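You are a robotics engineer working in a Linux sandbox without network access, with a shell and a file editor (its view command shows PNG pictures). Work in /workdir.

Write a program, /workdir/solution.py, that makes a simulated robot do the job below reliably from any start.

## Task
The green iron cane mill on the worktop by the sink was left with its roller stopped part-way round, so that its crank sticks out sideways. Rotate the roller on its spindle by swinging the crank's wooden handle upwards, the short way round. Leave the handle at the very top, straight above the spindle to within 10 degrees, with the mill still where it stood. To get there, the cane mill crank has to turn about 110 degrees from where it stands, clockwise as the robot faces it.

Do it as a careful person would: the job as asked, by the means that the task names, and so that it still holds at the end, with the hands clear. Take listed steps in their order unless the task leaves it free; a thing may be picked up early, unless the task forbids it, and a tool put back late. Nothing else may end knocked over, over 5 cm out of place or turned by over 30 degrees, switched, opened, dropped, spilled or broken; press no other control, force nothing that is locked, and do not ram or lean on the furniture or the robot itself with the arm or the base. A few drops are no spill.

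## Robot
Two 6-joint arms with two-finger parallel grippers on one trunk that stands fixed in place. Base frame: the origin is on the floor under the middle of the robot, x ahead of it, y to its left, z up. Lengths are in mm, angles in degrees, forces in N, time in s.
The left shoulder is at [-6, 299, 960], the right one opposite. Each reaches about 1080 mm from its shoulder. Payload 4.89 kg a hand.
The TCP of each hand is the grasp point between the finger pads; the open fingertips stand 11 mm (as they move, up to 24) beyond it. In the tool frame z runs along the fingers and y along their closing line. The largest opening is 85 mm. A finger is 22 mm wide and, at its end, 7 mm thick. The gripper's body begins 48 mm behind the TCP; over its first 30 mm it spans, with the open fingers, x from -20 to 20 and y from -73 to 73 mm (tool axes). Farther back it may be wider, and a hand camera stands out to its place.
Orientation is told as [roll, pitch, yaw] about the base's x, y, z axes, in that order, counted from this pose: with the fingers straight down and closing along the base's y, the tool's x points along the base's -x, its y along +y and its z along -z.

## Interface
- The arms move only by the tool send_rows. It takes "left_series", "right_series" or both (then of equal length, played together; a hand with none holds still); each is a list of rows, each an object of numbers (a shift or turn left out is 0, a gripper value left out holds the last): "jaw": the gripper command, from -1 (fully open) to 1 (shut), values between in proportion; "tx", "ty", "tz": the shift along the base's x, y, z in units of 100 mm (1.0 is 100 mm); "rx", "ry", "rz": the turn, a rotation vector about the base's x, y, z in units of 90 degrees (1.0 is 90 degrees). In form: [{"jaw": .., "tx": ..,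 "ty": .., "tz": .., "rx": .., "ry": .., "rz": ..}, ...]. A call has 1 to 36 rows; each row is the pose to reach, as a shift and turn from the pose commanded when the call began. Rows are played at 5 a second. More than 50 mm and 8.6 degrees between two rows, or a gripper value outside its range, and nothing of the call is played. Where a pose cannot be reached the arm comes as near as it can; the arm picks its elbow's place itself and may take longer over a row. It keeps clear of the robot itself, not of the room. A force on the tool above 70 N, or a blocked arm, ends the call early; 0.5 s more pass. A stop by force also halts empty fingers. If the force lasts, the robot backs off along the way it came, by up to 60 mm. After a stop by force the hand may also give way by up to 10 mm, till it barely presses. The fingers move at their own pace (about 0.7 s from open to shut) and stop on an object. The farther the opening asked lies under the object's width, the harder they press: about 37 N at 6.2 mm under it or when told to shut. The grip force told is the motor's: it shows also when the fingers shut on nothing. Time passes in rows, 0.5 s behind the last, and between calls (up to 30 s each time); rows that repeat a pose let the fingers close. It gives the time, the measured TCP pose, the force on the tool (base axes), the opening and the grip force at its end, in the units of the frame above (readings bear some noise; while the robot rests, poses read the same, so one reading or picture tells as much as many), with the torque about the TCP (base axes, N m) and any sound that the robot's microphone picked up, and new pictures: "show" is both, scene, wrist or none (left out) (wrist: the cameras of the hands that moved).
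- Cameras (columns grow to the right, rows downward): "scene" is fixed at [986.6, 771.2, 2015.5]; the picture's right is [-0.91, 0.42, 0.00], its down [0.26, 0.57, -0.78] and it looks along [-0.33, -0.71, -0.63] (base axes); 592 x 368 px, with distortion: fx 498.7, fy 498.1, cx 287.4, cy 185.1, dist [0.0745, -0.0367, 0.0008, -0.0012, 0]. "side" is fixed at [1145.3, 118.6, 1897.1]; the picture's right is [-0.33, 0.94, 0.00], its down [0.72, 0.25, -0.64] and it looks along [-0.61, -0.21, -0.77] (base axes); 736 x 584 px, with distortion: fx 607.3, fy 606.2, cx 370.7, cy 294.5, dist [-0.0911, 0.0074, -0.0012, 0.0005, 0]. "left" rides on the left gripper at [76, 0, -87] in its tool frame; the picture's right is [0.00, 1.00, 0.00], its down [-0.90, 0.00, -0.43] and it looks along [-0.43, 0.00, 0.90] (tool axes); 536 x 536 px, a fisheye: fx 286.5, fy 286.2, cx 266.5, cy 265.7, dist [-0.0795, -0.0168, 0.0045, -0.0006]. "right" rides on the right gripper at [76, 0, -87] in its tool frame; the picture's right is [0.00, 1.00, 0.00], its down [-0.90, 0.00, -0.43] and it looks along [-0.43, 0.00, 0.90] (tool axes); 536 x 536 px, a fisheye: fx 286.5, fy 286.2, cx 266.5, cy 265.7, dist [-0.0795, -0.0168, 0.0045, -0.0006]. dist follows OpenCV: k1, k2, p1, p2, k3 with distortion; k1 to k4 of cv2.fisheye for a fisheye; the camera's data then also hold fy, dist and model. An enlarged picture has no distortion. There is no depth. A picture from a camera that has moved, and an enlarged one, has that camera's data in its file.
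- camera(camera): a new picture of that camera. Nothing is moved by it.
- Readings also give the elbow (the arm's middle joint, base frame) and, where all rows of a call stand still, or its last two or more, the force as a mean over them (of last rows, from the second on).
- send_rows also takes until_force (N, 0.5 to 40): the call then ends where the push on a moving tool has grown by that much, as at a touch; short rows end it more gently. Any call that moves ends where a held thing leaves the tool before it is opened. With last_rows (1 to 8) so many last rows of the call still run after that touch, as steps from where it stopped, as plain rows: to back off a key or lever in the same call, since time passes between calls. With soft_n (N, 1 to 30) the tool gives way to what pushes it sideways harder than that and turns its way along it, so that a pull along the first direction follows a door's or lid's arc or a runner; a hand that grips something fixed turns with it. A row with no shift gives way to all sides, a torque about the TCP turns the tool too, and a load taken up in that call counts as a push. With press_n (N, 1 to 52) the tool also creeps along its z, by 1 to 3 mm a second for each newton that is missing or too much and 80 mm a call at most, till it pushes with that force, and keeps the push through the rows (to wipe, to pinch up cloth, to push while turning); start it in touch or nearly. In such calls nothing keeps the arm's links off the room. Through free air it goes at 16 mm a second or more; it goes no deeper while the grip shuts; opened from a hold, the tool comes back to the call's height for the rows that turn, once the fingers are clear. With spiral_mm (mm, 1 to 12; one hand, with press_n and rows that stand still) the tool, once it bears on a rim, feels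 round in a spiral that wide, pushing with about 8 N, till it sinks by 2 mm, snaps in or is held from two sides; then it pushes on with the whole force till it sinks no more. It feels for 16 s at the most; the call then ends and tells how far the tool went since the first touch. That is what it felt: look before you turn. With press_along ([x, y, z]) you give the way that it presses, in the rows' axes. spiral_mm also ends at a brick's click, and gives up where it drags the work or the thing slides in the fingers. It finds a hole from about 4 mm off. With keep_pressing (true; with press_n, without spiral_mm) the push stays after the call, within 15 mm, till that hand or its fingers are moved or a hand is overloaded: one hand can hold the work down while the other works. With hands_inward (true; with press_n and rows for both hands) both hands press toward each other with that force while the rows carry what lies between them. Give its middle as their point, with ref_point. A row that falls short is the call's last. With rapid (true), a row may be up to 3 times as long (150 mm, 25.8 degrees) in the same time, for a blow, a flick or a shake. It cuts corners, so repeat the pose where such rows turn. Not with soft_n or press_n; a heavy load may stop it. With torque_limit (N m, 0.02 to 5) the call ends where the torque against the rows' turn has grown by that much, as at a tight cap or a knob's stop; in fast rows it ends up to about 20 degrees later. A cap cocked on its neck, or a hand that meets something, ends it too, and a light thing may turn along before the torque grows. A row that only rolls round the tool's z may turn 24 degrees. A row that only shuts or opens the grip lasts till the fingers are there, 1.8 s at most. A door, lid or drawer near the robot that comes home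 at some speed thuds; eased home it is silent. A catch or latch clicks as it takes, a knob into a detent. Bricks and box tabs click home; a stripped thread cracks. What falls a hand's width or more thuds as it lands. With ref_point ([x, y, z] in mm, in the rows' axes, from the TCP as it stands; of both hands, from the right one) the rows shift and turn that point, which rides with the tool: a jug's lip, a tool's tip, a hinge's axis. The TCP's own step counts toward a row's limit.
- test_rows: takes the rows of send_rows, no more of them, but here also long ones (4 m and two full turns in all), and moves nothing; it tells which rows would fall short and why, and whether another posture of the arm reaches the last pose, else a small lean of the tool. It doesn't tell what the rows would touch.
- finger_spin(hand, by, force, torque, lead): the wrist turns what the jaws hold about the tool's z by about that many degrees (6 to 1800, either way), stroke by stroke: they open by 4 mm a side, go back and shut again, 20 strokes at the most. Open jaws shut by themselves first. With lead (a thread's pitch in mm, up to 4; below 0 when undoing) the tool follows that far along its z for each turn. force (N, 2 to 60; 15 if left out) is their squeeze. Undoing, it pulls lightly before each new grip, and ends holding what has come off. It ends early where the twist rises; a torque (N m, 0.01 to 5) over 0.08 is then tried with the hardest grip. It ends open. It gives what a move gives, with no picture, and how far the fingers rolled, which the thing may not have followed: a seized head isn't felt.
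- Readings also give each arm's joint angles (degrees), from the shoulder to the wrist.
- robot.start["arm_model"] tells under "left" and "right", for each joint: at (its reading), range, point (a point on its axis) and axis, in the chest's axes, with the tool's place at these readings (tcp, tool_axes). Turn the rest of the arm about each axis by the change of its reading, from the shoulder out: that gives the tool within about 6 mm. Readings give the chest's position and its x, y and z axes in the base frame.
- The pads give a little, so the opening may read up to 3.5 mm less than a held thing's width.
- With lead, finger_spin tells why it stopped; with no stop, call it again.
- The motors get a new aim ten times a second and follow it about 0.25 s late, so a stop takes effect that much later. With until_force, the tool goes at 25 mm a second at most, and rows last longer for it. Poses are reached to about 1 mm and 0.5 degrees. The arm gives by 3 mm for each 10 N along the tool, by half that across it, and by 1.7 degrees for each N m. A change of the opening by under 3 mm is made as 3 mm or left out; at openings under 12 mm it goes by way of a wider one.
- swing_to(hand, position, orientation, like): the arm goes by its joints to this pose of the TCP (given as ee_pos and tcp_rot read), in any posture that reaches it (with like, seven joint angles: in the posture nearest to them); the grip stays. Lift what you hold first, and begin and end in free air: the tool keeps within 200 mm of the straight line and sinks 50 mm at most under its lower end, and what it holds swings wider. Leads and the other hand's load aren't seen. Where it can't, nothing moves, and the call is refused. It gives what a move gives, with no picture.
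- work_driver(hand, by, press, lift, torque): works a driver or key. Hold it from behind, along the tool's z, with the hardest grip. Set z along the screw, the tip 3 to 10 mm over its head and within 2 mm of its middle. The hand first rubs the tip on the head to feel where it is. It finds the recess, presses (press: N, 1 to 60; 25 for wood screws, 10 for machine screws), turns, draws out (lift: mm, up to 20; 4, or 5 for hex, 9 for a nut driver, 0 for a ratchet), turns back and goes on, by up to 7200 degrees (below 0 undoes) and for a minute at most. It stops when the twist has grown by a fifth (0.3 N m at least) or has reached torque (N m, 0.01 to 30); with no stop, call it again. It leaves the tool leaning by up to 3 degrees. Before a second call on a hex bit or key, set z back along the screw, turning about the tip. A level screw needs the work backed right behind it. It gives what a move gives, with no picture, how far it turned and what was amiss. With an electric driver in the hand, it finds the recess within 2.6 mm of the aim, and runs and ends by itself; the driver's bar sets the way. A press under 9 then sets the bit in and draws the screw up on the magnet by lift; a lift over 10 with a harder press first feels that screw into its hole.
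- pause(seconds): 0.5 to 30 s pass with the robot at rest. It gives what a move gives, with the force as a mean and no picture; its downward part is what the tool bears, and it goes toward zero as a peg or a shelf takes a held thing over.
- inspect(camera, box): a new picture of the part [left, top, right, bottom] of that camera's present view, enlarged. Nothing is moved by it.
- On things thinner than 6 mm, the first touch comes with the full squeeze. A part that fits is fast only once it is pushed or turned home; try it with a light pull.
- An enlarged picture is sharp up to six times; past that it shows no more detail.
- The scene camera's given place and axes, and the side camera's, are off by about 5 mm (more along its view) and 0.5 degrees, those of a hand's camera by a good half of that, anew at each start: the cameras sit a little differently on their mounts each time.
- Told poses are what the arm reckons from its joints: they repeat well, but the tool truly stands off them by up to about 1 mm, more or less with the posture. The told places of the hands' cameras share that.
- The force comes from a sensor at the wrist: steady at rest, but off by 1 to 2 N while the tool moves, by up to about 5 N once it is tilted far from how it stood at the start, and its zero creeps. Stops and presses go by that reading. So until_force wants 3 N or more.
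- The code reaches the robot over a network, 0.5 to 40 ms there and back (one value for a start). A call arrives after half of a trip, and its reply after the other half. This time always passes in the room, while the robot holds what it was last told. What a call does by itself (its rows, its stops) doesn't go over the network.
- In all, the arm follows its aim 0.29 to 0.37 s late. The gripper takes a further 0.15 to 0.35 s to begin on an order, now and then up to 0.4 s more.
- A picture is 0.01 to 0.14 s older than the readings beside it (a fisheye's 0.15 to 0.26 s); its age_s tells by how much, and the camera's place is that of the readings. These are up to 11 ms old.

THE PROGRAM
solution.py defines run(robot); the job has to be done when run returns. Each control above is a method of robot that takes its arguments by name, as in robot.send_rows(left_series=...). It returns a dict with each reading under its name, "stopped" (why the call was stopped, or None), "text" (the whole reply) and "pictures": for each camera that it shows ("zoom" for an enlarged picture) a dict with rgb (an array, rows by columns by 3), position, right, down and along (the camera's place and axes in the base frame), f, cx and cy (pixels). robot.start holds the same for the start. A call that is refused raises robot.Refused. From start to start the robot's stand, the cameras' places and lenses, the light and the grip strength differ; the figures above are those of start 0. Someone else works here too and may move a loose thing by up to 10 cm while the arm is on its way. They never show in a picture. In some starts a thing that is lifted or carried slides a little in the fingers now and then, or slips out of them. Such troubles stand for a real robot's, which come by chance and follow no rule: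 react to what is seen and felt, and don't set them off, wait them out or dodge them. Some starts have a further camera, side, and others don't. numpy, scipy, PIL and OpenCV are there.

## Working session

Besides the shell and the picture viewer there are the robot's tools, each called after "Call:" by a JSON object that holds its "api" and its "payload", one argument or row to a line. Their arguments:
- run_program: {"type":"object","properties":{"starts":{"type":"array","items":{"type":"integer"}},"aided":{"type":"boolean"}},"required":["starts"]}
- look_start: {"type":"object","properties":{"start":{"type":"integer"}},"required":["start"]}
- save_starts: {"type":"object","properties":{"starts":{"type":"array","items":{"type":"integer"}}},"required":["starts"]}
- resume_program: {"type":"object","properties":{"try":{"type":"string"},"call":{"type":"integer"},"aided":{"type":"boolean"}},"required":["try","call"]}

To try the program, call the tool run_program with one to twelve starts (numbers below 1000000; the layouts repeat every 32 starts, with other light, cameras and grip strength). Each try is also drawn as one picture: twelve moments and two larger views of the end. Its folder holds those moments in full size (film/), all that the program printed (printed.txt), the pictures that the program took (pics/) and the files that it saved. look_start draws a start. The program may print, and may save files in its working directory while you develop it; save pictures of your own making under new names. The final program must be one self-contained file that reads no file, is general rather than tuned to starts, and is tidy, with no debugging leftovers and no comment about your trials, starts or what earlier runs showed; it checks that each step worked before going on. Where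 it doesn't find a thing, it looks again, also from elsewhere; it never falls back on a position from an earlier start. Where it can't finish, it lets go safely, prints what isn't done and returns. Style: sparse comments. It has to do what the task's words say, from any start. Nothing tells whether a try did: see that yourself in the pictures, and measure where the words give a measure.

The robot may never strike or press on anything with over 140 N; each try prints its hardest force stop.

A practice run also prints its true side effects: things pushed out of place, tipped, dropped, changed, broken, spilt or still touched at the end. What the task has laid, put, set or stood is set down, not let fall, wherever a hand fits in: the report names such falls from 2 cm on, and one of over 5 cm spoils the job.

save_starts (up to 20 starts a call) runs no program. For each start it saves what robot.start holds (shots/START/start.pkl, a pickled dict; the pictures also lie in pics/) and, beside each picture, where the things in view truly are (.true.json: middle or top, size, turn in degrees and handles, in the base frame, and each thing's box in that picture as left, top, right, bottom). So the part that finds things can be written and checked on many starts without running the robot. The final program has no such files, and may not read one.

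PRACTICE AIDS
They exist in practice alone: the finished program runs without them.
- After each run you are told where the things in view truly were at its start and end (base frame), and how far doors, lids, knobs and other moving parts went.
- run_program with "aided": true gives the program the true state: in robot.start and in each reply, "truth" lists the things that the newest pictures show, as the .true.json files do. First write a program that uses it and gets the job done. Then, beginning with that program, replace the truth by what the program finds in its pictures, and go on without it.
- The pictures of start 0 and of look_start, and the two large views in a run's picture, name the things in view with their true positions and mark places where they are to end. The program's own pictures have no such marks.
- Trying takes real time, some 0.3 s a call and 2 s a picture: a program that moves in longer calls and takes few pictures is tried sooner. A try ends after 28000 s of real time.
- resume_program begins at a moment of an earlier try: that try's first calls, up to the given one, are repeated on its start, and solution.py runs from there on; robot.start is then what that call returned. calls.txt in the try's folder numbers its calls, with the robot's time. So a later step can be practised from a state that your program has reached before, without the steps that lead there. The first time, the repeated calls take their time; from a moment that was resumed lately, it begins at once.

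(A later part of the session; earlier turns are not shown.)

View /workdir/m0.png

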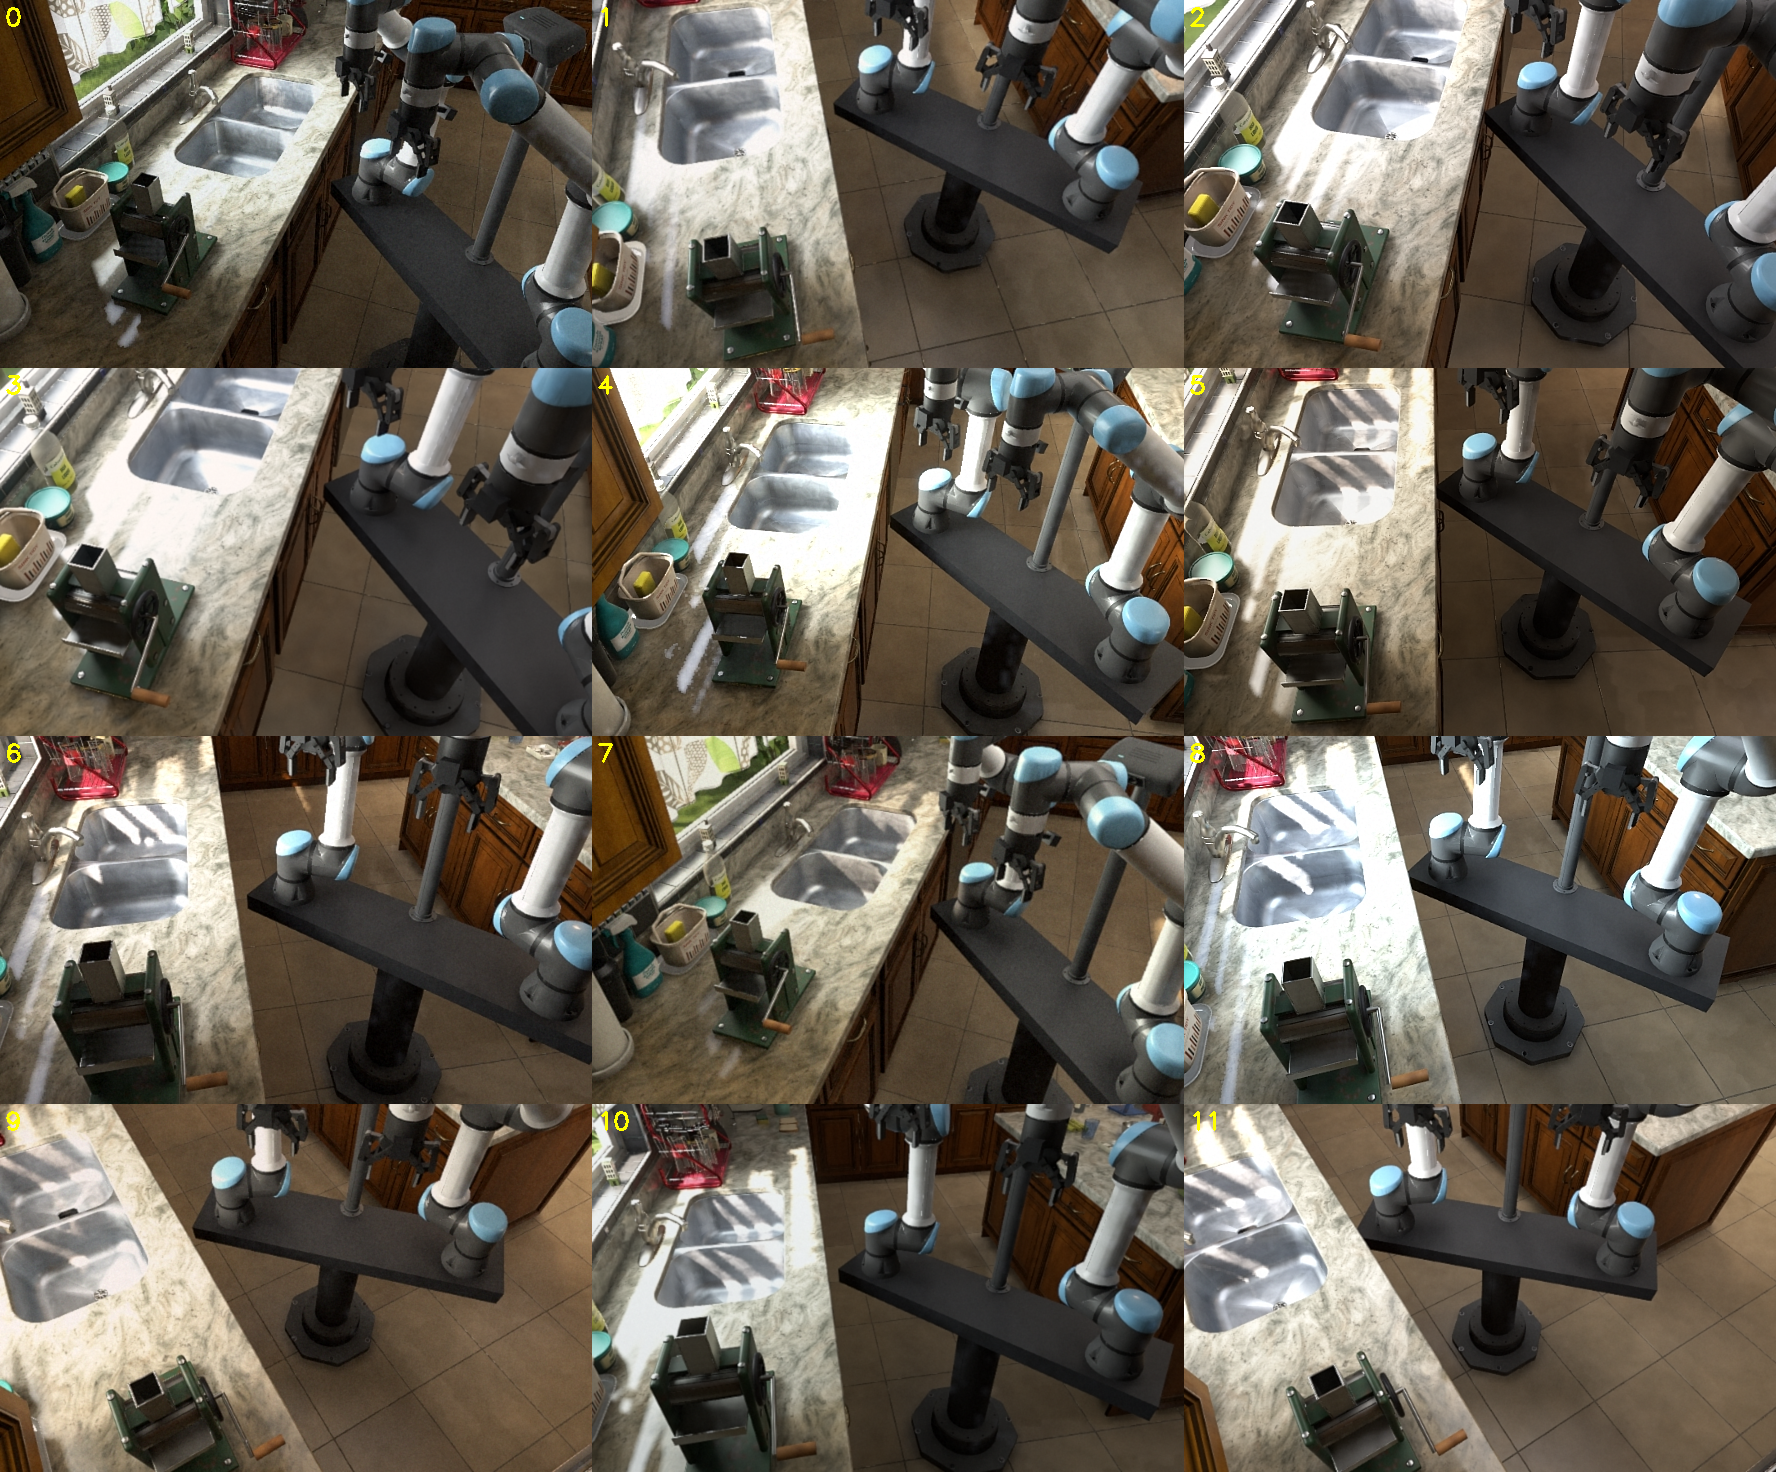

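```bash
cd /workdir; cat > solution.py <<'EOF'
import numpy as np, pickle
from scipy.spatial.transform import Rotation as Rot
R0=np.diag([-1.,1,-1])
def rot_of(rpy): return Rot.from_euler('xyz',rpy,degrees=True).as_matrix()@R0
def run(robot):
    st=robot.start
    t=st['truth']; print(t)
    t=t[0] if isinstance(t,list) else t['things'][0]
    piv=np.array(t['pivot']); ax=np.array(t['axis']); ax/=np.linalg.norm(ax); h=np.array(t['handles'][0])
    state={'r':st}
    def pose():
        r=state['r']; return np.array(r['left_ee_pos']), rot_of(r['left_tcp_rot'])
    def go(p,R,**kw):
        p0,Ra=pose()
        rv=Rot.from_matrix(R@Ra.T).as_rotvec(degrees=True)
        n=int(max(np.linalg.norm(p-p0)/40,np.linalg.norm(rv)/7.5,1))+1
        rows=[dict(zip(('tx','ty','tz','rx','ry','rz'),map(float,np.r_[(p-p0)/100,rv/90]*k/n))) for k in range(1,n+1)]
        print(robot.test_rows(left_series=rows)['text'])
        state['r']=robot.send_rows(left_series=rows,**kw)
        print(state['r']['text'])
    log=[]
    up=np.array([0,0,1.]); side=np.cross(up,ax)
    def cam_pose(c,target):
        al=(target-c)/np.linalg.norm(target-c)
        rt=np.cross(up,al); rt/=np.linalg.norm(rt)
        dn=np.cross(al,rt)
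        C=np.c_[rt,dn,al]
        Ct=np.c_[[0,1,0],[-0.9023,0,-0.4312],[-0.4312,0,0.9023]]
        Ca=Rot.from_rotvec([-15,0,0],degrees=True).as_matrix()
        R=C@Ca@Ct.T
        return c-R@np.array([76,0,-87.]),R
    mid=(piv+h)/2
    for c in (mid-ax*380+up*200, mid-ax*330, mid-ax*280+side*170+up*60, mid-ax*280-side*150+up*120):
        p,R=cam_pose(c,mid)
        print(p,R)
        go(p,R)
        pic=robot.camera(camera='left')
        print(pic['text'])
        log.append(pic['pictures'])
        pc=pic['pictures']['left']
        d=mid-pc['position']; x=np.array([d@pc['right'],d@pc['down'],d@pc['along']])
        th=np.arctan2(np.hypot(*x[:2]),x[2]); uv=np.array([pc['cx'],pc['cy']])+pc['f']*th*x[:2]/np.hypot(*x[:2])
        z=robot.inspect(camera='left',box=[int(uv[0]-110),int(uv[1]-110),int(uv[0]+110),int(uv[1]+110)])
        print(z['text'], {k:(v if k!='rgb' else v.shape) for k,v in z['pictures']['zoom'].items()})
        log.append(z['pictures'])
    z=robot.inspect(camera='scene',box=[90,160,240,320])
    print(z['text'], {k:(v if k!='rgb' else v.shape) for k,v in z['pictures']['zoom'].items()})
    pickle.dump(log,open('log.pkl','wb'))
EOF
```

```text
(no output)
```

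Call:
{"api": "run_program", "payload": {
  "starts": [0],
  "aided": true
}}

```text
start 0: the program ran to its end; ended at 8 s after 17 calls; force stops 0; side effects: none; picture: runs/003_start0/film.png
truly, at the start (base frame, mm): cane mill crank middle [891.0, -195.0, 1130.0], turned to 69.9 degrees (shut 0.0, open 360.0)
truly, at the end (base frame, mm): cane mill crank middle [891.0, -195.0, 1130.0], turned to 69.9 degrees (shut 0.0, open 360.0); back roller of the cane mill middle [864.0, -267.0, 1135.0], turned to 69.9 degrees (shut 0.0, open 360.0); cane mill middle [870.0, -262.0, 1090.0], turned 135.0 degrees
truly, parts that move: cane mill crank turns from 0 (shut) to 360 (open) degrees: 69.9 at the start, 69.9 to 69.9 on the way, 69.9 at the end; back roller of the cane mill turns from 0 (shut) to 360 (open) degrees: 69.9 at the start, 69.9 to 69.9 on the way, 69.9 at the end
e: [0.24, 0.04, 0.18]
left_gripper_width: 85.1
left_finger_force: 0.0
left_joint angles: [-4.0, 30.6, 0.0, 69.8, 124.4, 22.9, -64.0]
left_elbow: [275.9, 428.0, 1326.2]
right_ee_pos: [340.7, -184.9, 1385.8]
right_tcp_rot: [0.0, 0.0, 0.0]
right_wrist_force: [-0.5, 0.5, -0.1]
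right_torque: [-0.08, -0.06, 0.01]
right_gripper_width: 85.1
right_finger_force: 0.0
right_joint angles: [18.5, -8.5, 0.0, 59.4, 50.9, 90.0, 18.5]
right_elbow: [-1.9, -433.0, 1380.1]
left joints allow a turn about the tool's z of: [110.0, -240.0]
chest position: [-0.1, 0.1, 960.1]
chest axes: [[1.0, 0.0, 0.0002], [0.0, 1.0, 0.0002], [-0.0002, -0.0002, 1.0]]
taken
1.79 times; it has an f, cx and cy of its own {'position': array([ 789.8,  219.8, 1169.4]), 'right': array([ 0.9711,  0.2385, -0.0019]), 'down': array([-0.018 ,  0.0811,  0.9966]), 'along': array([ 0.2378, -0.9677,  0.0831]), 'f': 513.7, 'cx': 272.4, 'cy': 459.6, 'age_s': 0.189, 'rgb': (536, 536, 3)}
[ 671.37900398  -38.50993144 1250.86448697] [[-0.49642497  0.2893895   0.81846692]
 [ 0.15008197  0.95721143 -0.24744349]
 [-0.85505344  0.         -0.5186158 ]]
every row is in reach
time: 8.4
left_ee_pos: [672.4, -37.6, 1250.4]
left_tcp_rot: [0.1, -58.6, -16.8]
left_wrist_force: [-1.6, -0.8, -0.4]
left_torque: [0.05, -0.12, 0.17]
left_gripper_width: 85.1
left_finger_force: 0.1
left_joint angles: [30.4, 16.6, 0.0, 84.5, 158.9, 101.7, 7.2]
left_elbow: [161.1, 353.2, 1367.0]
right_ee_pos: [341.1, -184.6, 1385.6]
right_tcp_rot: [0.0, 0.0, 0.0]
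right_wrist_force: [0.1, 0.1, -0.7]
right_torque: [-0.01, 0.01, 0.01]
right_gripper_width: 85.1
right_finger_force: 0.0
right_joint angles: [18.5, -8.5, 0.0, 59.4, 50.9, 90.0, 18.5]
right_elbow: [-1.9, -433.0, 1380.1]
left joints allow a turn about the tool's z of: [180.0, -160.0]
chest position: [0.1, 0.3, 960.1]
chest axes: [[1.0, 0.0, -0.0001], [0.0, 1.0, -0.0001], [0.0001, 0.0001, 1.0]]
taken
1.79 times; it has an f, cx and cy of its own {'position': array([ 563.6,   -5.6, 1230.4]), 'right': array([2.893e-01, 9.572e-01, 1.000e-04]), 'down': array([ 0.0974, -0.0295,  0.9948]), 'along': array([ 0.9523, -0.2879, -0.1017]), 'f': 513.7, 'cx': 272.4, 'cy': 459.6, 'age_s': 0.188, 'rgb': (536, 536, 3)}
2.34 times; it has an f, cx and cy of its own {'position': array([ 986.6,  771.2, 2015.5]), 'right': array([-0.9076,  0.4198,  0.    ]), 'down': array([ 0.2637,  0.5701, -0.7781]), 'along': array([-0.3266, -0.7062, -0.6282]), 'f': 1168.2, 'cx': 579.4, 'cy': 58.8, 'age_s': 0.054, 'rgb': (373, 592, 3)}
```

```bash
cd /workdir; ls runs/003_start0 runs/003_start0/*/; cat runs/003_start0/calls.txt; head -60 runs/003_start0/printed.txt
```

```text
runs/003_start0:
calls.txt
film
film.png
log.pkl
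pics
printed.txt
solution.py

runs/003_start0/film/:
00_0s.png
01_0s.png
02_0s.png
03_6s.png
04_6s.png
05_6s.png
06_6s.png
07_6s.png
08_6s.png
09_8s.png
10_8s.png
11_8s.png

runs/003_start0/pics/:
000_left.json
000_left.png
000_right.json
000_right.png
000_scene.json
000_scene.png
000_side.json
000_side.png
003_left.json
003_left.png
004_zoom.json
004_zoom.png
007_left.json
007_left.png
008_zoom.json
008_zoom.png
012_left.json
012_left.png
013_zoom.json
013_zoom.png
016_left.json
016_left.png
017_zoom.json
017_zoom.png
018_zoom.json
018_zoom.png
1 0.1 s test_rows
2 2.6 s send_rows
3 2.7 s camera
4 2.7 s inspect
5 2.7 s test_rows
6 4.1 s send_rows
7 4.2 s camera
8 4.2 s inspect
9 4.2 s test_rows
10 5.9 s send_rows
11 5.9 s camera
12 5.9 s inspect
13 6.0 s test_rows
14 8.4 s send_rows
15 8.4 s camera
16 8.4 s inspect
17 8.5 s inspect
[{'name': 'cane mill crank', 'centre': [891.0, -195.0, 1130.0], 'handles': [[887.0, -25.0, 1087.0]], 'moves': 'turns', 'axis': [0.71, -0.71, 0.0], 'pivot': [846.0, -170.0, 1135.0], 'now': 69.9, 'shut_open': [0.0, 360.0]}]
[ 679.38781655   89.61218345 1316.72003294] [[-0.43827885  0.70710678  0.55493334]
 [ 0.43827885  0.70710678 -0.55493334]
 [-0.78479426  0.         -0.61981989]]
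every row is in reach
time: 2.6
left_ee_pos: [679.7, 90.2, 1316.2]
left_tcp_rot: [-0.1, -51.6, -45.1]
left_wrist_force: [-1.1, -0.6, 1.0]
left_torque: [0.13, 0.02, 0.16]
left_gripper_width: 85.1
left_finger_force: 0.0
left_joint angles: [7.1, 5.9, 0.0, 82.2, 132.8, 61.1, -25.9]
left_elbow: [102.0, 407.9, 1383.0]
right_ee_pos: [341.3, -184.7, 1385.6]
right_tcp_rot: [0.0, 0.0, 0.0]
right_wrist_force: [0.1, 0.5, -0.6]
right_torque: [-0.08, 0.01, -0.01]
right_gripper_width: 85.1
right_finger_force: 0.0
right_joint angles: [18.5, -8.5, 0.0, 59.4, 50.9, 90.0, 18.5]
right_elbow: [-1.9, -433.0, 1380.1]
left joints allow a turn about the tool's z of: [150.0, -200.0]
chest position: [0.2, 0.2, 960.1]
chest axes: [[1.0, 0.0, -0.0002], [0.0, 1.0, 0.0], [0.0002, 0.0, 1.0]]
taken
1.79 times; it has an f, cx and cy of its own {'position': array([ 598.8,  171.8, 1309.9]), 'right': array([ 0.7103,  0.7039, -0.0017]), 'down': array([ 0.1572, -0.1563,  0.9751]), 'along': array([ 0.6862, -0.6929, -0.2215]), 'f': 513.7, 'cx': 266.4, 'cy': 459.1, 'age_s': 0.189, 'rgb': (536, 536, 3)}
[ 703.47002574   65.52997426 1169.80117415] [[-0.12938272  0.70710678  0.69519744]
 [ 0.12938272  0.70710678 -0.69519744]
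 [-0.98315765  0.         -0.18297479]]
every row is in reach
time: 4.1
left_ee_pos: [702.2, 64.6, 1171.1]
left_tcp_rot: [-0.5, -79.6, -44.4]
left_wrist_force: [-1.8, -1.6, 1.0]
left_torque: [0.12, 0.09, 0.41]
left_gripper_width: 85.1
left_finger_force: 0.0
left_joint angles: [6.3, 21.7, 0.0, 105.6, 204.0, 52.1, -8.1]
left_elbow: [214.9, 395.9, 1355.0]
right_ee_pos: [340.5, -184.8, 1385.8]
right_tcp_rot: [0.0, 0.0, 0.0]
right_wrist_force: [-0.6, 0.0, 0.2]
right_torque: [-0.01, -0.09, 0.0]
right_gripper_width: 85.1
right_finger_force: 0.0
right_joint angles: [18.5, -8.5, 0.0, 59.4, 50.9, 90.0, 18.5]
right_elbow: [-1.9, -433.0, 1380.1]
left joints allow a turn about the tool's z of: [160.0, -180.0]
chest position: [-0.2, 0.1, 960.1]
chest axes: [[1.0, 0.0, 0.0002], [0.0, 1.0, 0.0001], [-0.0002, -0.0001, 1.0]]
taken
1.78 times; it has an f, cx and cy of its own {'position': array([ 633.2,  134.1, 1110.8]), 'right': array([ 0.708 ,  0.7062, -0.0028]), 'down': array([-0.1826,  0.1868,  0.9653]), 'along': array([ 0.6822, -0.6829,  0.2611]), 'f': 510.2, 'cx': 266.4, 'cy': 463.8, 'age_s': 0.194, 'rgb': (536, 536, 3)}
[ 814.46001103  115.39086399 1210.92253564] [[-0.08479858  0.97139901  0.22180534]
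 [ 0.34690329  0.23745309 -0.90738549]
 [-0.93410173  0.         -0.35711719]]
every row is in reach
time: 5.9
left_ee_pos: [814.7, 115.1, 1210.1]
left_tcp_rot: [-0.4, -69.2, -75.8]
```

View /workdir/runs/003_start0/film.png

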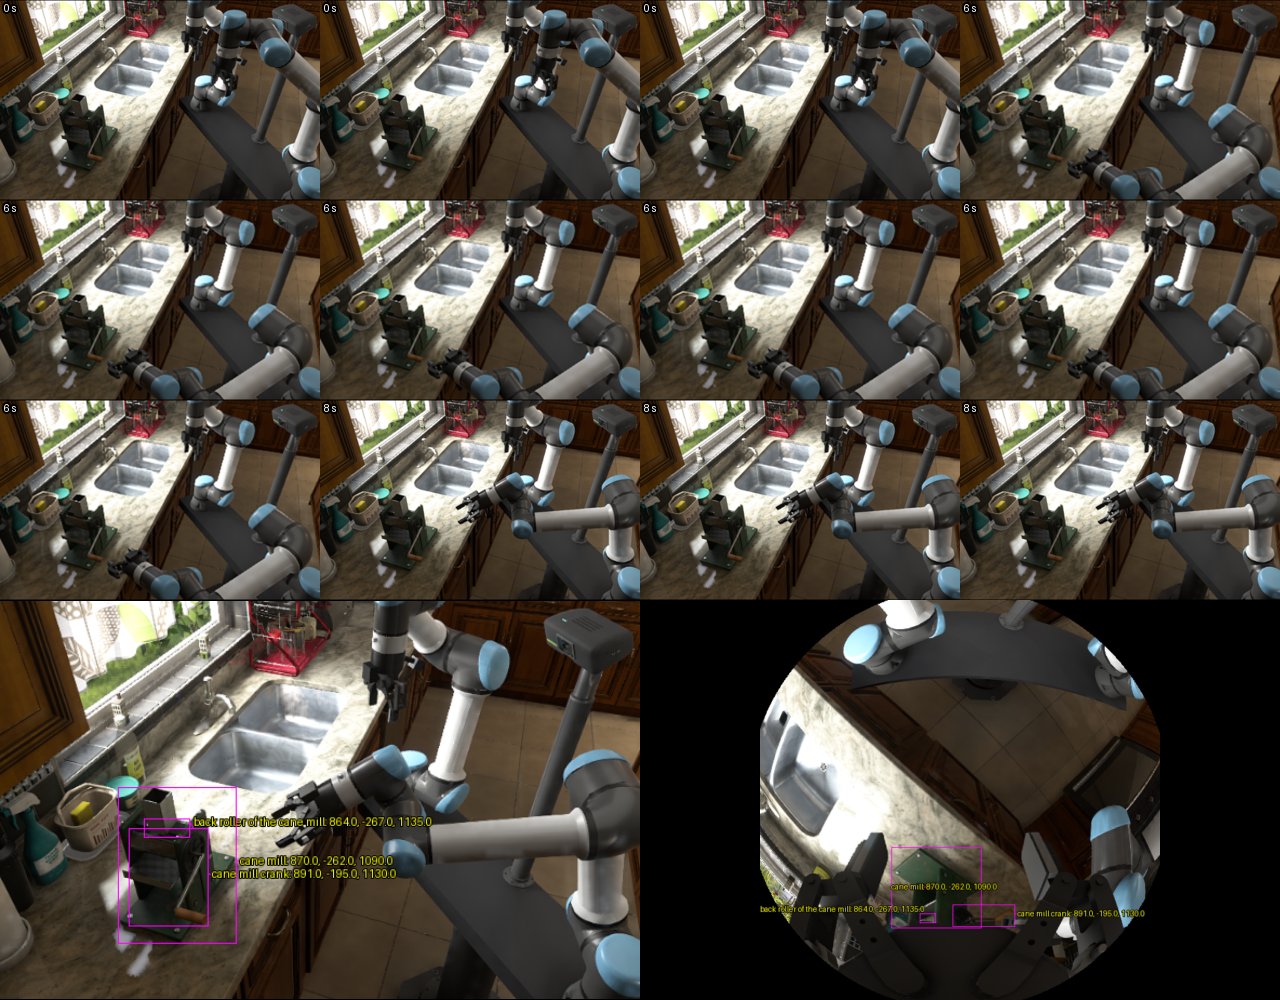

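```bash
cd /workdir; python3 -c "
import cv2,numpy as np
d='runs/003_start0/pics/'
a=[cv2.imread(d+f)[::-1,::-1] for f in ['003_left.png','007_left.png','012_left.png','016_left.png']]
b=[cv2.imread(d+f)[::-1,::-1] for f in ['004_zoom.png','008_zoom.png','013_zoom.png','017_zoom.png']]
cv2.imwrite('m1.png',np.vstack([np.hstack(a),np.hstack(b)]))
"
```

```text
(no output)
```

View /workdir/m1.png

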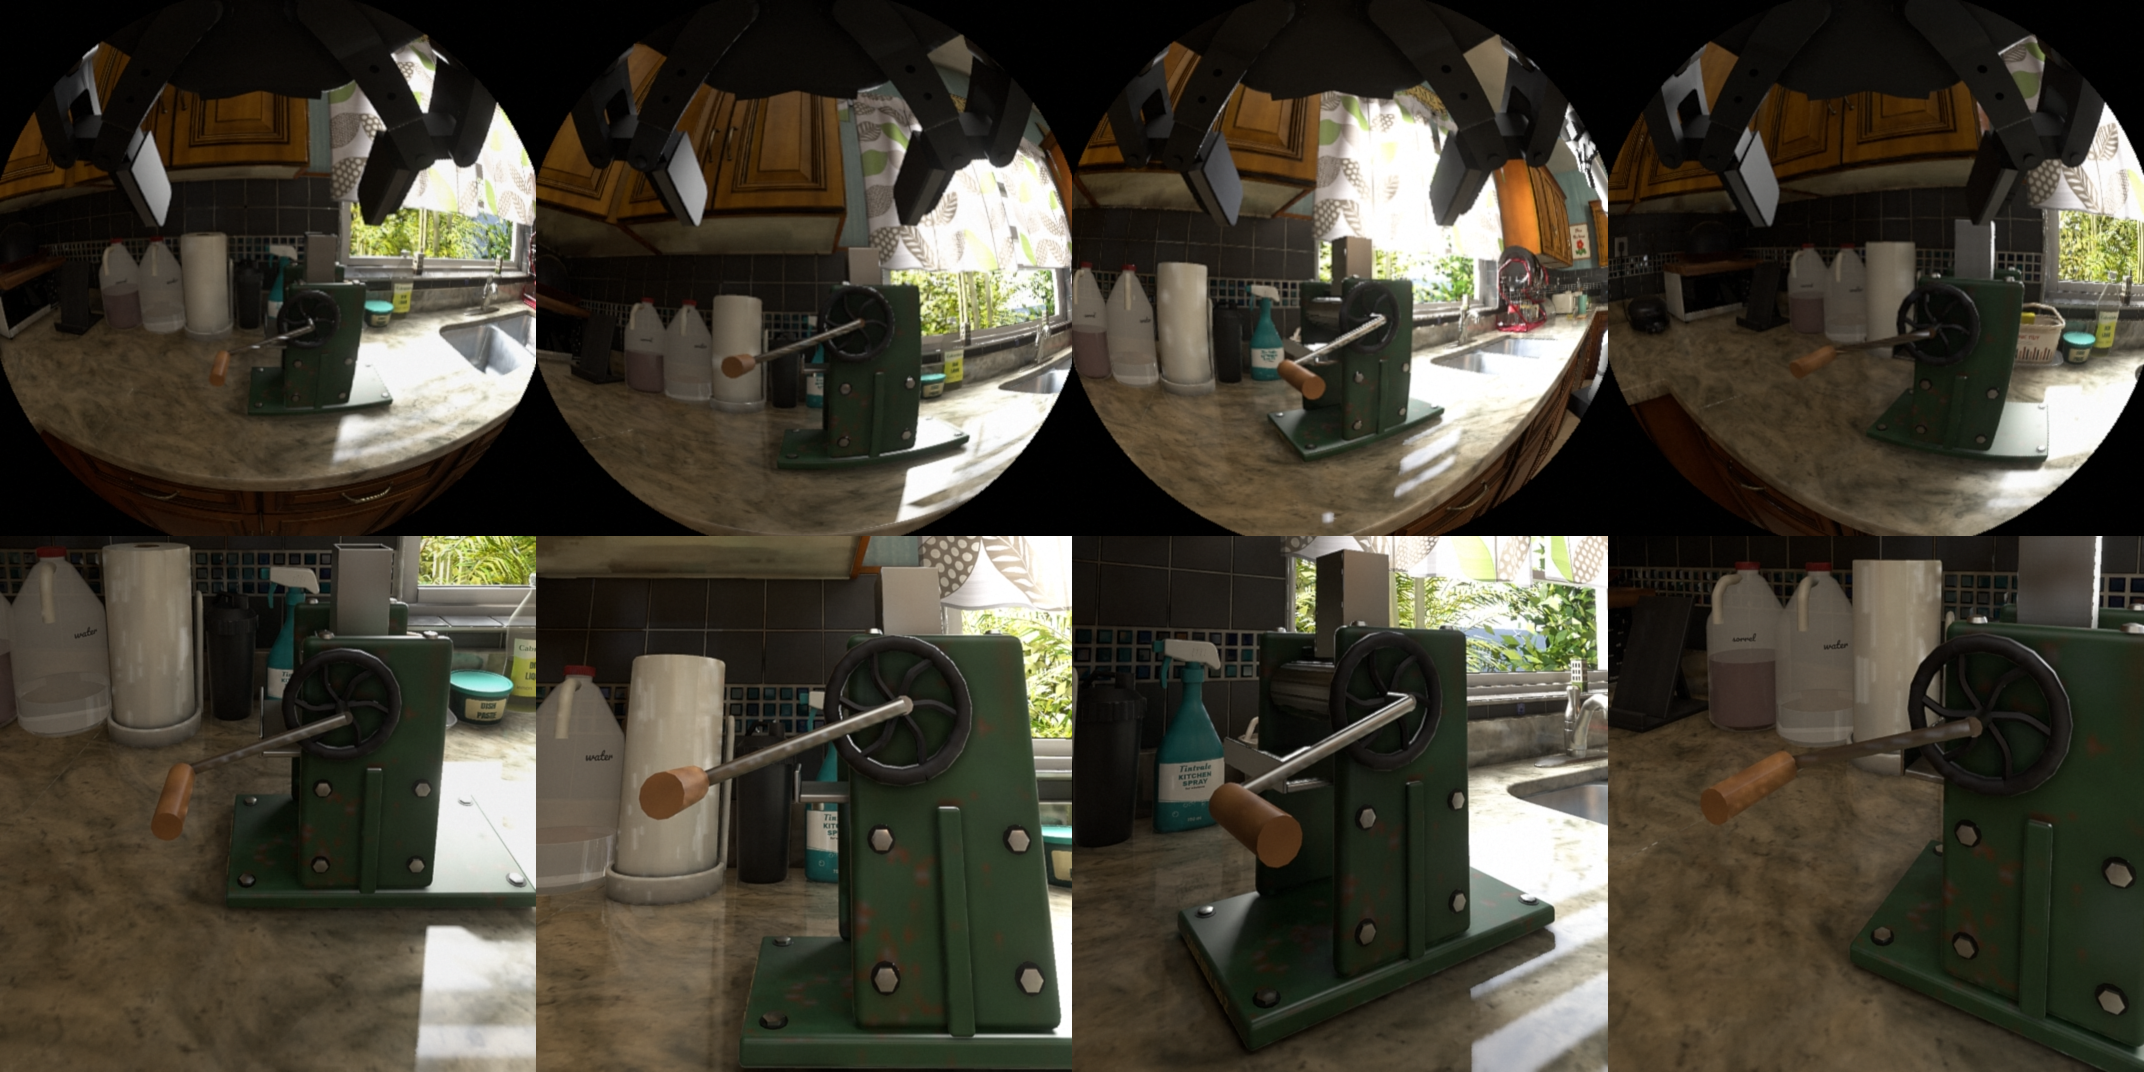

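View /workdir/runs/003_start0/pics/018_zoom.png

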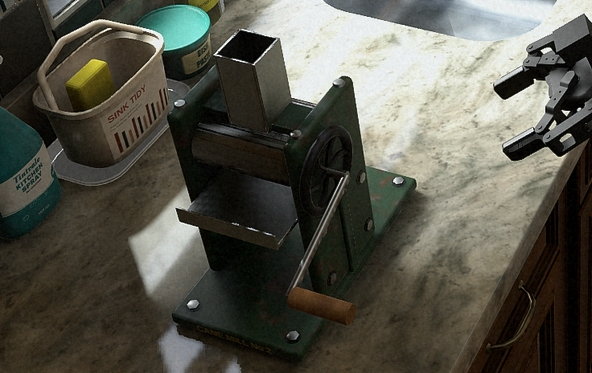

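```bash
cd /workdir; cat > solution.py <<'EOF'
import numpy as np, pickle
from scipy.spatial.transform import Rotation as Rot
R0=np.diag([-1.,1,-1])
def rot_of(rpy): return Rot.from_euler('xyz',rpy,degrees=True).as_matrix()@R0
def run(robot):
    st=robot.start
    t=st['truth'][0]
    piv=np.array(t['pivot']); ax=np.array(t['axis']); ax/=np.linalg.norm(ax); h=np.array(t['handles'][0])
    state={'r':st}
    def pose():
        r=state['r']; return np.array(r['left_ee_pos']), rot_of(r['left_tcp_rot'])
    def show(tag):
        r=state['r']; print(tag,r['time'],r['stopped'],r['left_ee_pos'],r['left_tcp_rot'],'F',r['left_wrist_force'],'T',r['left_torque'],r['left_gripper_width'],r['left_finger_force'],r['left_joint angles'], [k for k in r if k not in st])
    def rows_of(ps,jaw=None):
        p0,Ra=state.get('cmd') or pose()
        rows=[]
        for p,R in ps:
            rv=Rot.from_matrix(R@Ra.T).as_rotvec(degrees=True)
            rows.append(dict(zip(('tx','ty','tz','rx','ry','rz'),map(float,np.r_[(p-p0)/100,rv/90]))))
            if jaw is not None: rows[-1]['jaw']=jaw
        state['cmd']=ps[-1]
        return rows
    def go(p,R,step=40,jaw=None,**kw):
        p0,Ra=state.get('cmd') or pose()
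        rv=Rot.from_matrix(R@Ra.T).as_rotvec(degrees=True)
        n=int(max(np.linalg.norm(p-p0)/step,np.linalg.norm(rv)/7.5,1))+1
        rows=rows_of([(p0+(p-p0)*k/n,Rot.from_rotvec(rv*k/n,degrees=True).as_matrix()@Ra) for k in range(1,n+1)],jaw)
        print(robot.test_rows(left_series=rows)['text'])
        state['r']=robot.send_rows(left_series=rows,**kw)
        show('go')
    rad=h-piv; rad-=ax*(rad@ax); r=np.linalg.norm(rad); rad/=r
    R=np.c_[-rad,np.cross(ax,-rad),ax]
    go(h-ax*150,R,show='wrist')
    go(h-ax*60,R,show='wrist')
    go(h,R,step=10,show='wrist')
    go(h,R,jaw=1,show='both')
    total=np.degrees(np.arccos(rad[2]))
    for k in range(5):
        ps=[]
        for a in np.linspace(total*k/5,total*(k+1)/5,9)[1:]:
            Q=Rot.from_rotvec(ax*a,degrees=True).as_matrix()
            ps.append((piv+Q@(h-piv),Q@R))
        state['r']=robot.send_rows(left_series=rows_of(ps))
        show('turn')
    print(state['r']['text'])
    p,R=ps[-1]
    go(p,R,jaw=-1,show='both')
    print(state['r']['truth'])
    go(p-ax*80,R,step=15,show='wrist')
    go(p-ax*200,R,show='both')
    state['r']=robot.pause(seconds=10)
    print(robot.camera(camera='left')['truth'])
EOF
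```

```text
(no output)
```

Call:
{"api": "run_program", "payload": {
  "starts": [0],
  "aided": true
}}

```text
start 0: the program ran to its end; ended at 37 s after 21 calls; force stops 0; side effects: none; picture: runs/004_start0/film.png
truly, at the start (base frame, mm): cane mill crank middle [891.0, -195.0, 1130.0], turned to 69.9 degrees (shut 0.0, open 360.0)
truly, at the end (base frame, mm): cane mill crank middle [881.0, -205.0, 1150.0], turned to 179.9 degrees (shut 0.0, open 360.0); back roller of the cane mill middle [864.0, -267.0, 1135.0], turned to 179.9 degrees (shut 0.0, open 360.0); cane mill middle [870.0, -262.0, 1090.0], turned 135.0 degrees
truly, parts that move: cane mill crank turns from 0 (shut) to 360 (open) degrees: 69.9 at the start, 69.7 to 179.9 on the way, 179.9 at the end; back roller of the cane mill turns from 0 (shut) to 360 (open) degrees: 69.9 at the start, 69.7 to 179.9 on the way, 179.9 at the end; cutlery cupboard left drawer slides from 0 (shut) to 420 (open) mm: 0 at the start, 0 to 0 on the way, 0 at the end; cutlery cupboard right drawer slides from 0 (shut) to 420 (open) mm: 0 at the start, 0 to 0 on the way, 0 at the end
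rce: [-0.6, 1.8, 2.4]
left_torque: [0.23, -0.06, 0.12]
left_gripper_width: 22.0
left_finger_force: 36.7
left_joint angles: [21.7, 41.1, 0.0, 64.2, 195.3, 66.9, -0.3]
left_elbow: [317.0, 309.9, 1280.2]
right_ee_pos: [341.0, -184.6, 1385.7]
right_tcp_rot: [0.0, 0.0, 0.0]
right_wrist_force: [-0.8, -0.1, -0.1]
right_torque: [0.0, -0.11, 0.0]
right_gripper_width: 85.1
right_finger_force: 0.0
right_joint angles: [18.5, -8.5, 0.0, 59.4, 50.9, 90.0, 18.5]
right_elbow: [-1.9, -433.0, 1380.1]
left joints allow a turn about the tool's z of: [170.0, -170.0]
chest position: [0.0, 0.3, 960.1]
chest axes: [[1.0, 0.0, 0.0], [0.0, 1.0, -0.0001], [0.0, 0.0001, 1.0]]
every row is in reach
go 22.8 None [793.3, -117.6, 1275.7] [72.1, -89.7, -116.9] F [-2.0, -0.6, 1.3] T [0.1, 0.17, 0.34] 85.1 0.0 [21.7, 41.1, 0.0, 64.3, 195.3, 66.8, -0.3] ['left_mean force', 'right_mean force', "left joints allow a turn about the tool's z of"]
[{'name': 'cane mill crank', 'centre': [881.0, -205.0, 1150.0], 'handles': [[795.0, -118.0, 1275.0]], 'moves': 'turns', 'axis': [0.71, -0.71, 0.0], 'pivot': [846.0, -170.0, 1135.0], 'now': 179.9, 'shut_open': [0.0, 360.0]}, {'name': 'back roller of the cane mill', 'centre': [864.0, -267.0, 1135.0], 'moves': 'turns', 'axis': [-0.71, 0.71, 0.0], 'pivot': [864.0, -267.0, 1135.0], 'now': 179.9, 'shut_open': [0.0, 360.0]}, {'name': 'cane mill', 'centre': [870.0, -262.0, 1090.0], 'size': [170.0, 300.0, 340.0], 'yaw': 135.0, 'tilt': 0, 'foot_top_z': [920.0, 1260.0]}]
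every row is in reach
go 24.7 None [737.5, -61.8, 1274.6] [-117.3, -89.8, 72.6] F [-1.2, -1.0, 0.5] T [0.02, 0.09, 0.31] 85.1 0.0 [18.6, 30.7, 0.0, 82.0, 202.8, 63.8, 0.3] ["left joints allow a turn about the tool's z of"]
every row is in reach
go 26.1 None [652.7, 23.8, 1274.7] [-121.3, -89.7, 76.6] F [-0.9, -1.2, 0.5] T [0.01, 0.08, 0.29] 85.1 0.0 [11.9, 16.1, 0.0, 103.6, 209.8, 57.2, 0.3] ["left joints allow a turn about the tool's z of"]
[{'name': 'cane mill crank', 'centre': [881.0, -205.0, 1150.0], 'handles': [[795.0, -118.0, 1275.0]], 'moves': 'turns', 'axis': [0.71, -0.71, 0.0], 'pivot': [846.0, -170.0, 1135.0], 'now': 179.9, 'shut_open': [0.0, 360.0]}, {'name': 'back roller of the cane mill', 'centre': [864.0, -267.0, 1135.0], 'moves': 'turns', 'axis': [-0.71, 0.71, 0.0], 'pivot': [864.0, -267.0, 1135.0], 'now': 179.9, 'shut_open': [0.0, 360.0]}, {'name': 'cane mill', 'centre': [870.0, -262.0, 1090.0], 'size': [170.0, 300.0, 340.0], 'yaw': 135.0, 'tilt': 0, 'foot_top_z': [920.0, 1260.0]}]
```

```bash
cd /workdir; grep -E '^(go|turn|row|every)' runs/004_start0/printed.txt | cut -c1-220; ls runs/004_start0/pics; python3 -c "
import cv2,numpy as np,glob
fs=sorted(glob.glob('runs/004_start0/pics/*_left.png'))[1:]
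a=[cv2.imread(f) for f in fs]
while len(a)%4: a.append(a[0]*0)
cv2.imwrite('m1.png',np.vstack([np.hstack(a[i:i+4]) for i in range(0,len(a),4)]))
"
```

```text
every row is in reach
go 3.7 None [780.4, 80.9, 1087.2] [-90.0, 20.2, 44.9] F [-2.2, -0.8, 1.5] T [0.09, 0.17, 0.4] 85.1 0.0 [3.5, 42.9, 0.0, 93.6, 226.5, 48.4, 110.2] ["left joints allow a turn about the tool's z of"]
every row is in reach
go 4.9 None [844.2, 17.1, 1086.8] [-90.1, 20.2, 44.8] F [-1.8, -0.7, 1.4] T [0.11, 0.18, 0.33] 85.1 0.0 [8.9, 51.3, 0.0, 76.4, 217.7, 53.7, 110.2] ["left joints allow a turn about the tool's z of"]
every row is in reach
go 7.0 None [886.7, -24.5, 1086.3] [-90.1, 20.2, 44.9] F [-2.0, -1.0, 0.9] T [0.05, 0.14, 0.38] 85.1 0.0 [11.7, 58.0, 0.0, 62.6, 210.7, 56.7, 110.2] ["left joints allow a turn about the tool's z of"]
every row is in reach
go 9.0 None [886.7, -24.5, 1086.3] [-90.1, 20.2, 44.9] F [-2.2, -0.8, 1.0] T [-0.25, 0.01, 0.45] 22.0 36.8 [11.8, 58.0, 0.0, 62.6, 210.7, 56.7, 110.3] ['left_mean force', 'right_mean force', "left joints allow a turn abo
turn 11.3 None [892.8, -18.5, 1139.7] [-89.9, -2.2, 45.2] F [0.1, 1.0, -0.4] T [0.0, 0.03, 0.29] 22.0 36.8 [11.3, 54.4, 0.0, 60.8, 205.2, 56.5, 87.7] ["left joints allow a turn about the tool's z of"]
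turn 13.5 None [884.6, -26.8, 1191.4] [-89.9, -24.1, 45.0] F [-2.7, 1.9, -0.9] T [0.33, 0.15, 0.42] 22.0 36.8 [12.0, 50.7, 0.0, 59.8, 200.3, 57.0, 65.8] ["left joints allow a turn about the tool's z of"]
turn 15.7 None [862.8, -48.4, 1236.0] [-89.9, -46.3, 45.1] F [-0.7, 1.8, 1.7] T [0.34, 0.11, 0.6] 22.0 36.9 [14.2, 46.8, 0.0, 60.2, 196.9, 59.3, 43.7] ["left joints allow a turn about the tool's z of"]
turn 17.9 None [831.5, -79.8, 1265.0] [-90.2, -68.1, 45.5] F [-0.4, 1.5, 2.2] T [0.3, 0.09, 0.46] 22.0 37.0 [17.5, 43.6, 0.0, 61.7, 195.4, 62.8, 21.9] ["left joints allow a turn about the tool's z of"]
turn 20.1 None [793.4, -117.4, 1275.7] [74.3, -89.8, -119.1] F [-0.6, 1.8, 2.4] T [0.23, -0.06, 0.12] 22.0 36.7 [21.7, 41.1, 0.0, 64.2, 195.3, 66.9, -0.3] ["left joints allow a turn about the tool's z of"]
every row is in reach
go 22.8 None [793.3, -117.6, 1275.7] [72.1, -89.7, -116.9] F [-2.0, -0.6, 1.3] T [0.1, 0.17, 0.34] 85.1 0.0 [21.7, 41.1, 0.0, 64.3, 195.3, 66.8, -0.3] ['left_mean force', 'right_mean force', "left joints allow a turn abo
every row is in reach
go 24.7 None [737.5, -61.8, 1274.6] [-117.3, -89.8, 72.6] F [-1.2, -1.0, 0.5] T [0.02, 0.09, 0.31] 85.1 0.0 [18.6, 30.7, 0.0, 82.0, 202.8, 63.8, 0.3] ["left joints allow a turn about the tool's z of"]
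every row is in reach
go 26.1 None [652.7, 23.8, 1274.7] [-121.3, -89.7, 76.6] F [-0.9, -1.2, 0.5] T [0.01, 0.08, 0.29] 85.1 0.0 [11.9, 16.1, 0.0, 103.6, 209.8, 57.2, 0.3] ["left joints allow a turn about the tool's z of"]
000_left.json
000_left.png
000_right.json
000_right.png
000_scene.json
000_scene.png
000_side.json
000_side.png
002_left.json
002_left.png
004_left.json
004_left.png
006_left.json
006_left.png
009_left.json
009_left.png
009_scene.json
009_scene.png
017_left.json
017_left.png
017_scene.json
017_scene.png
019_left.json
019_left.png
021_left.json
021_left.png
021_scene.json
021_scene.png
024_left.json
024_left.png
```

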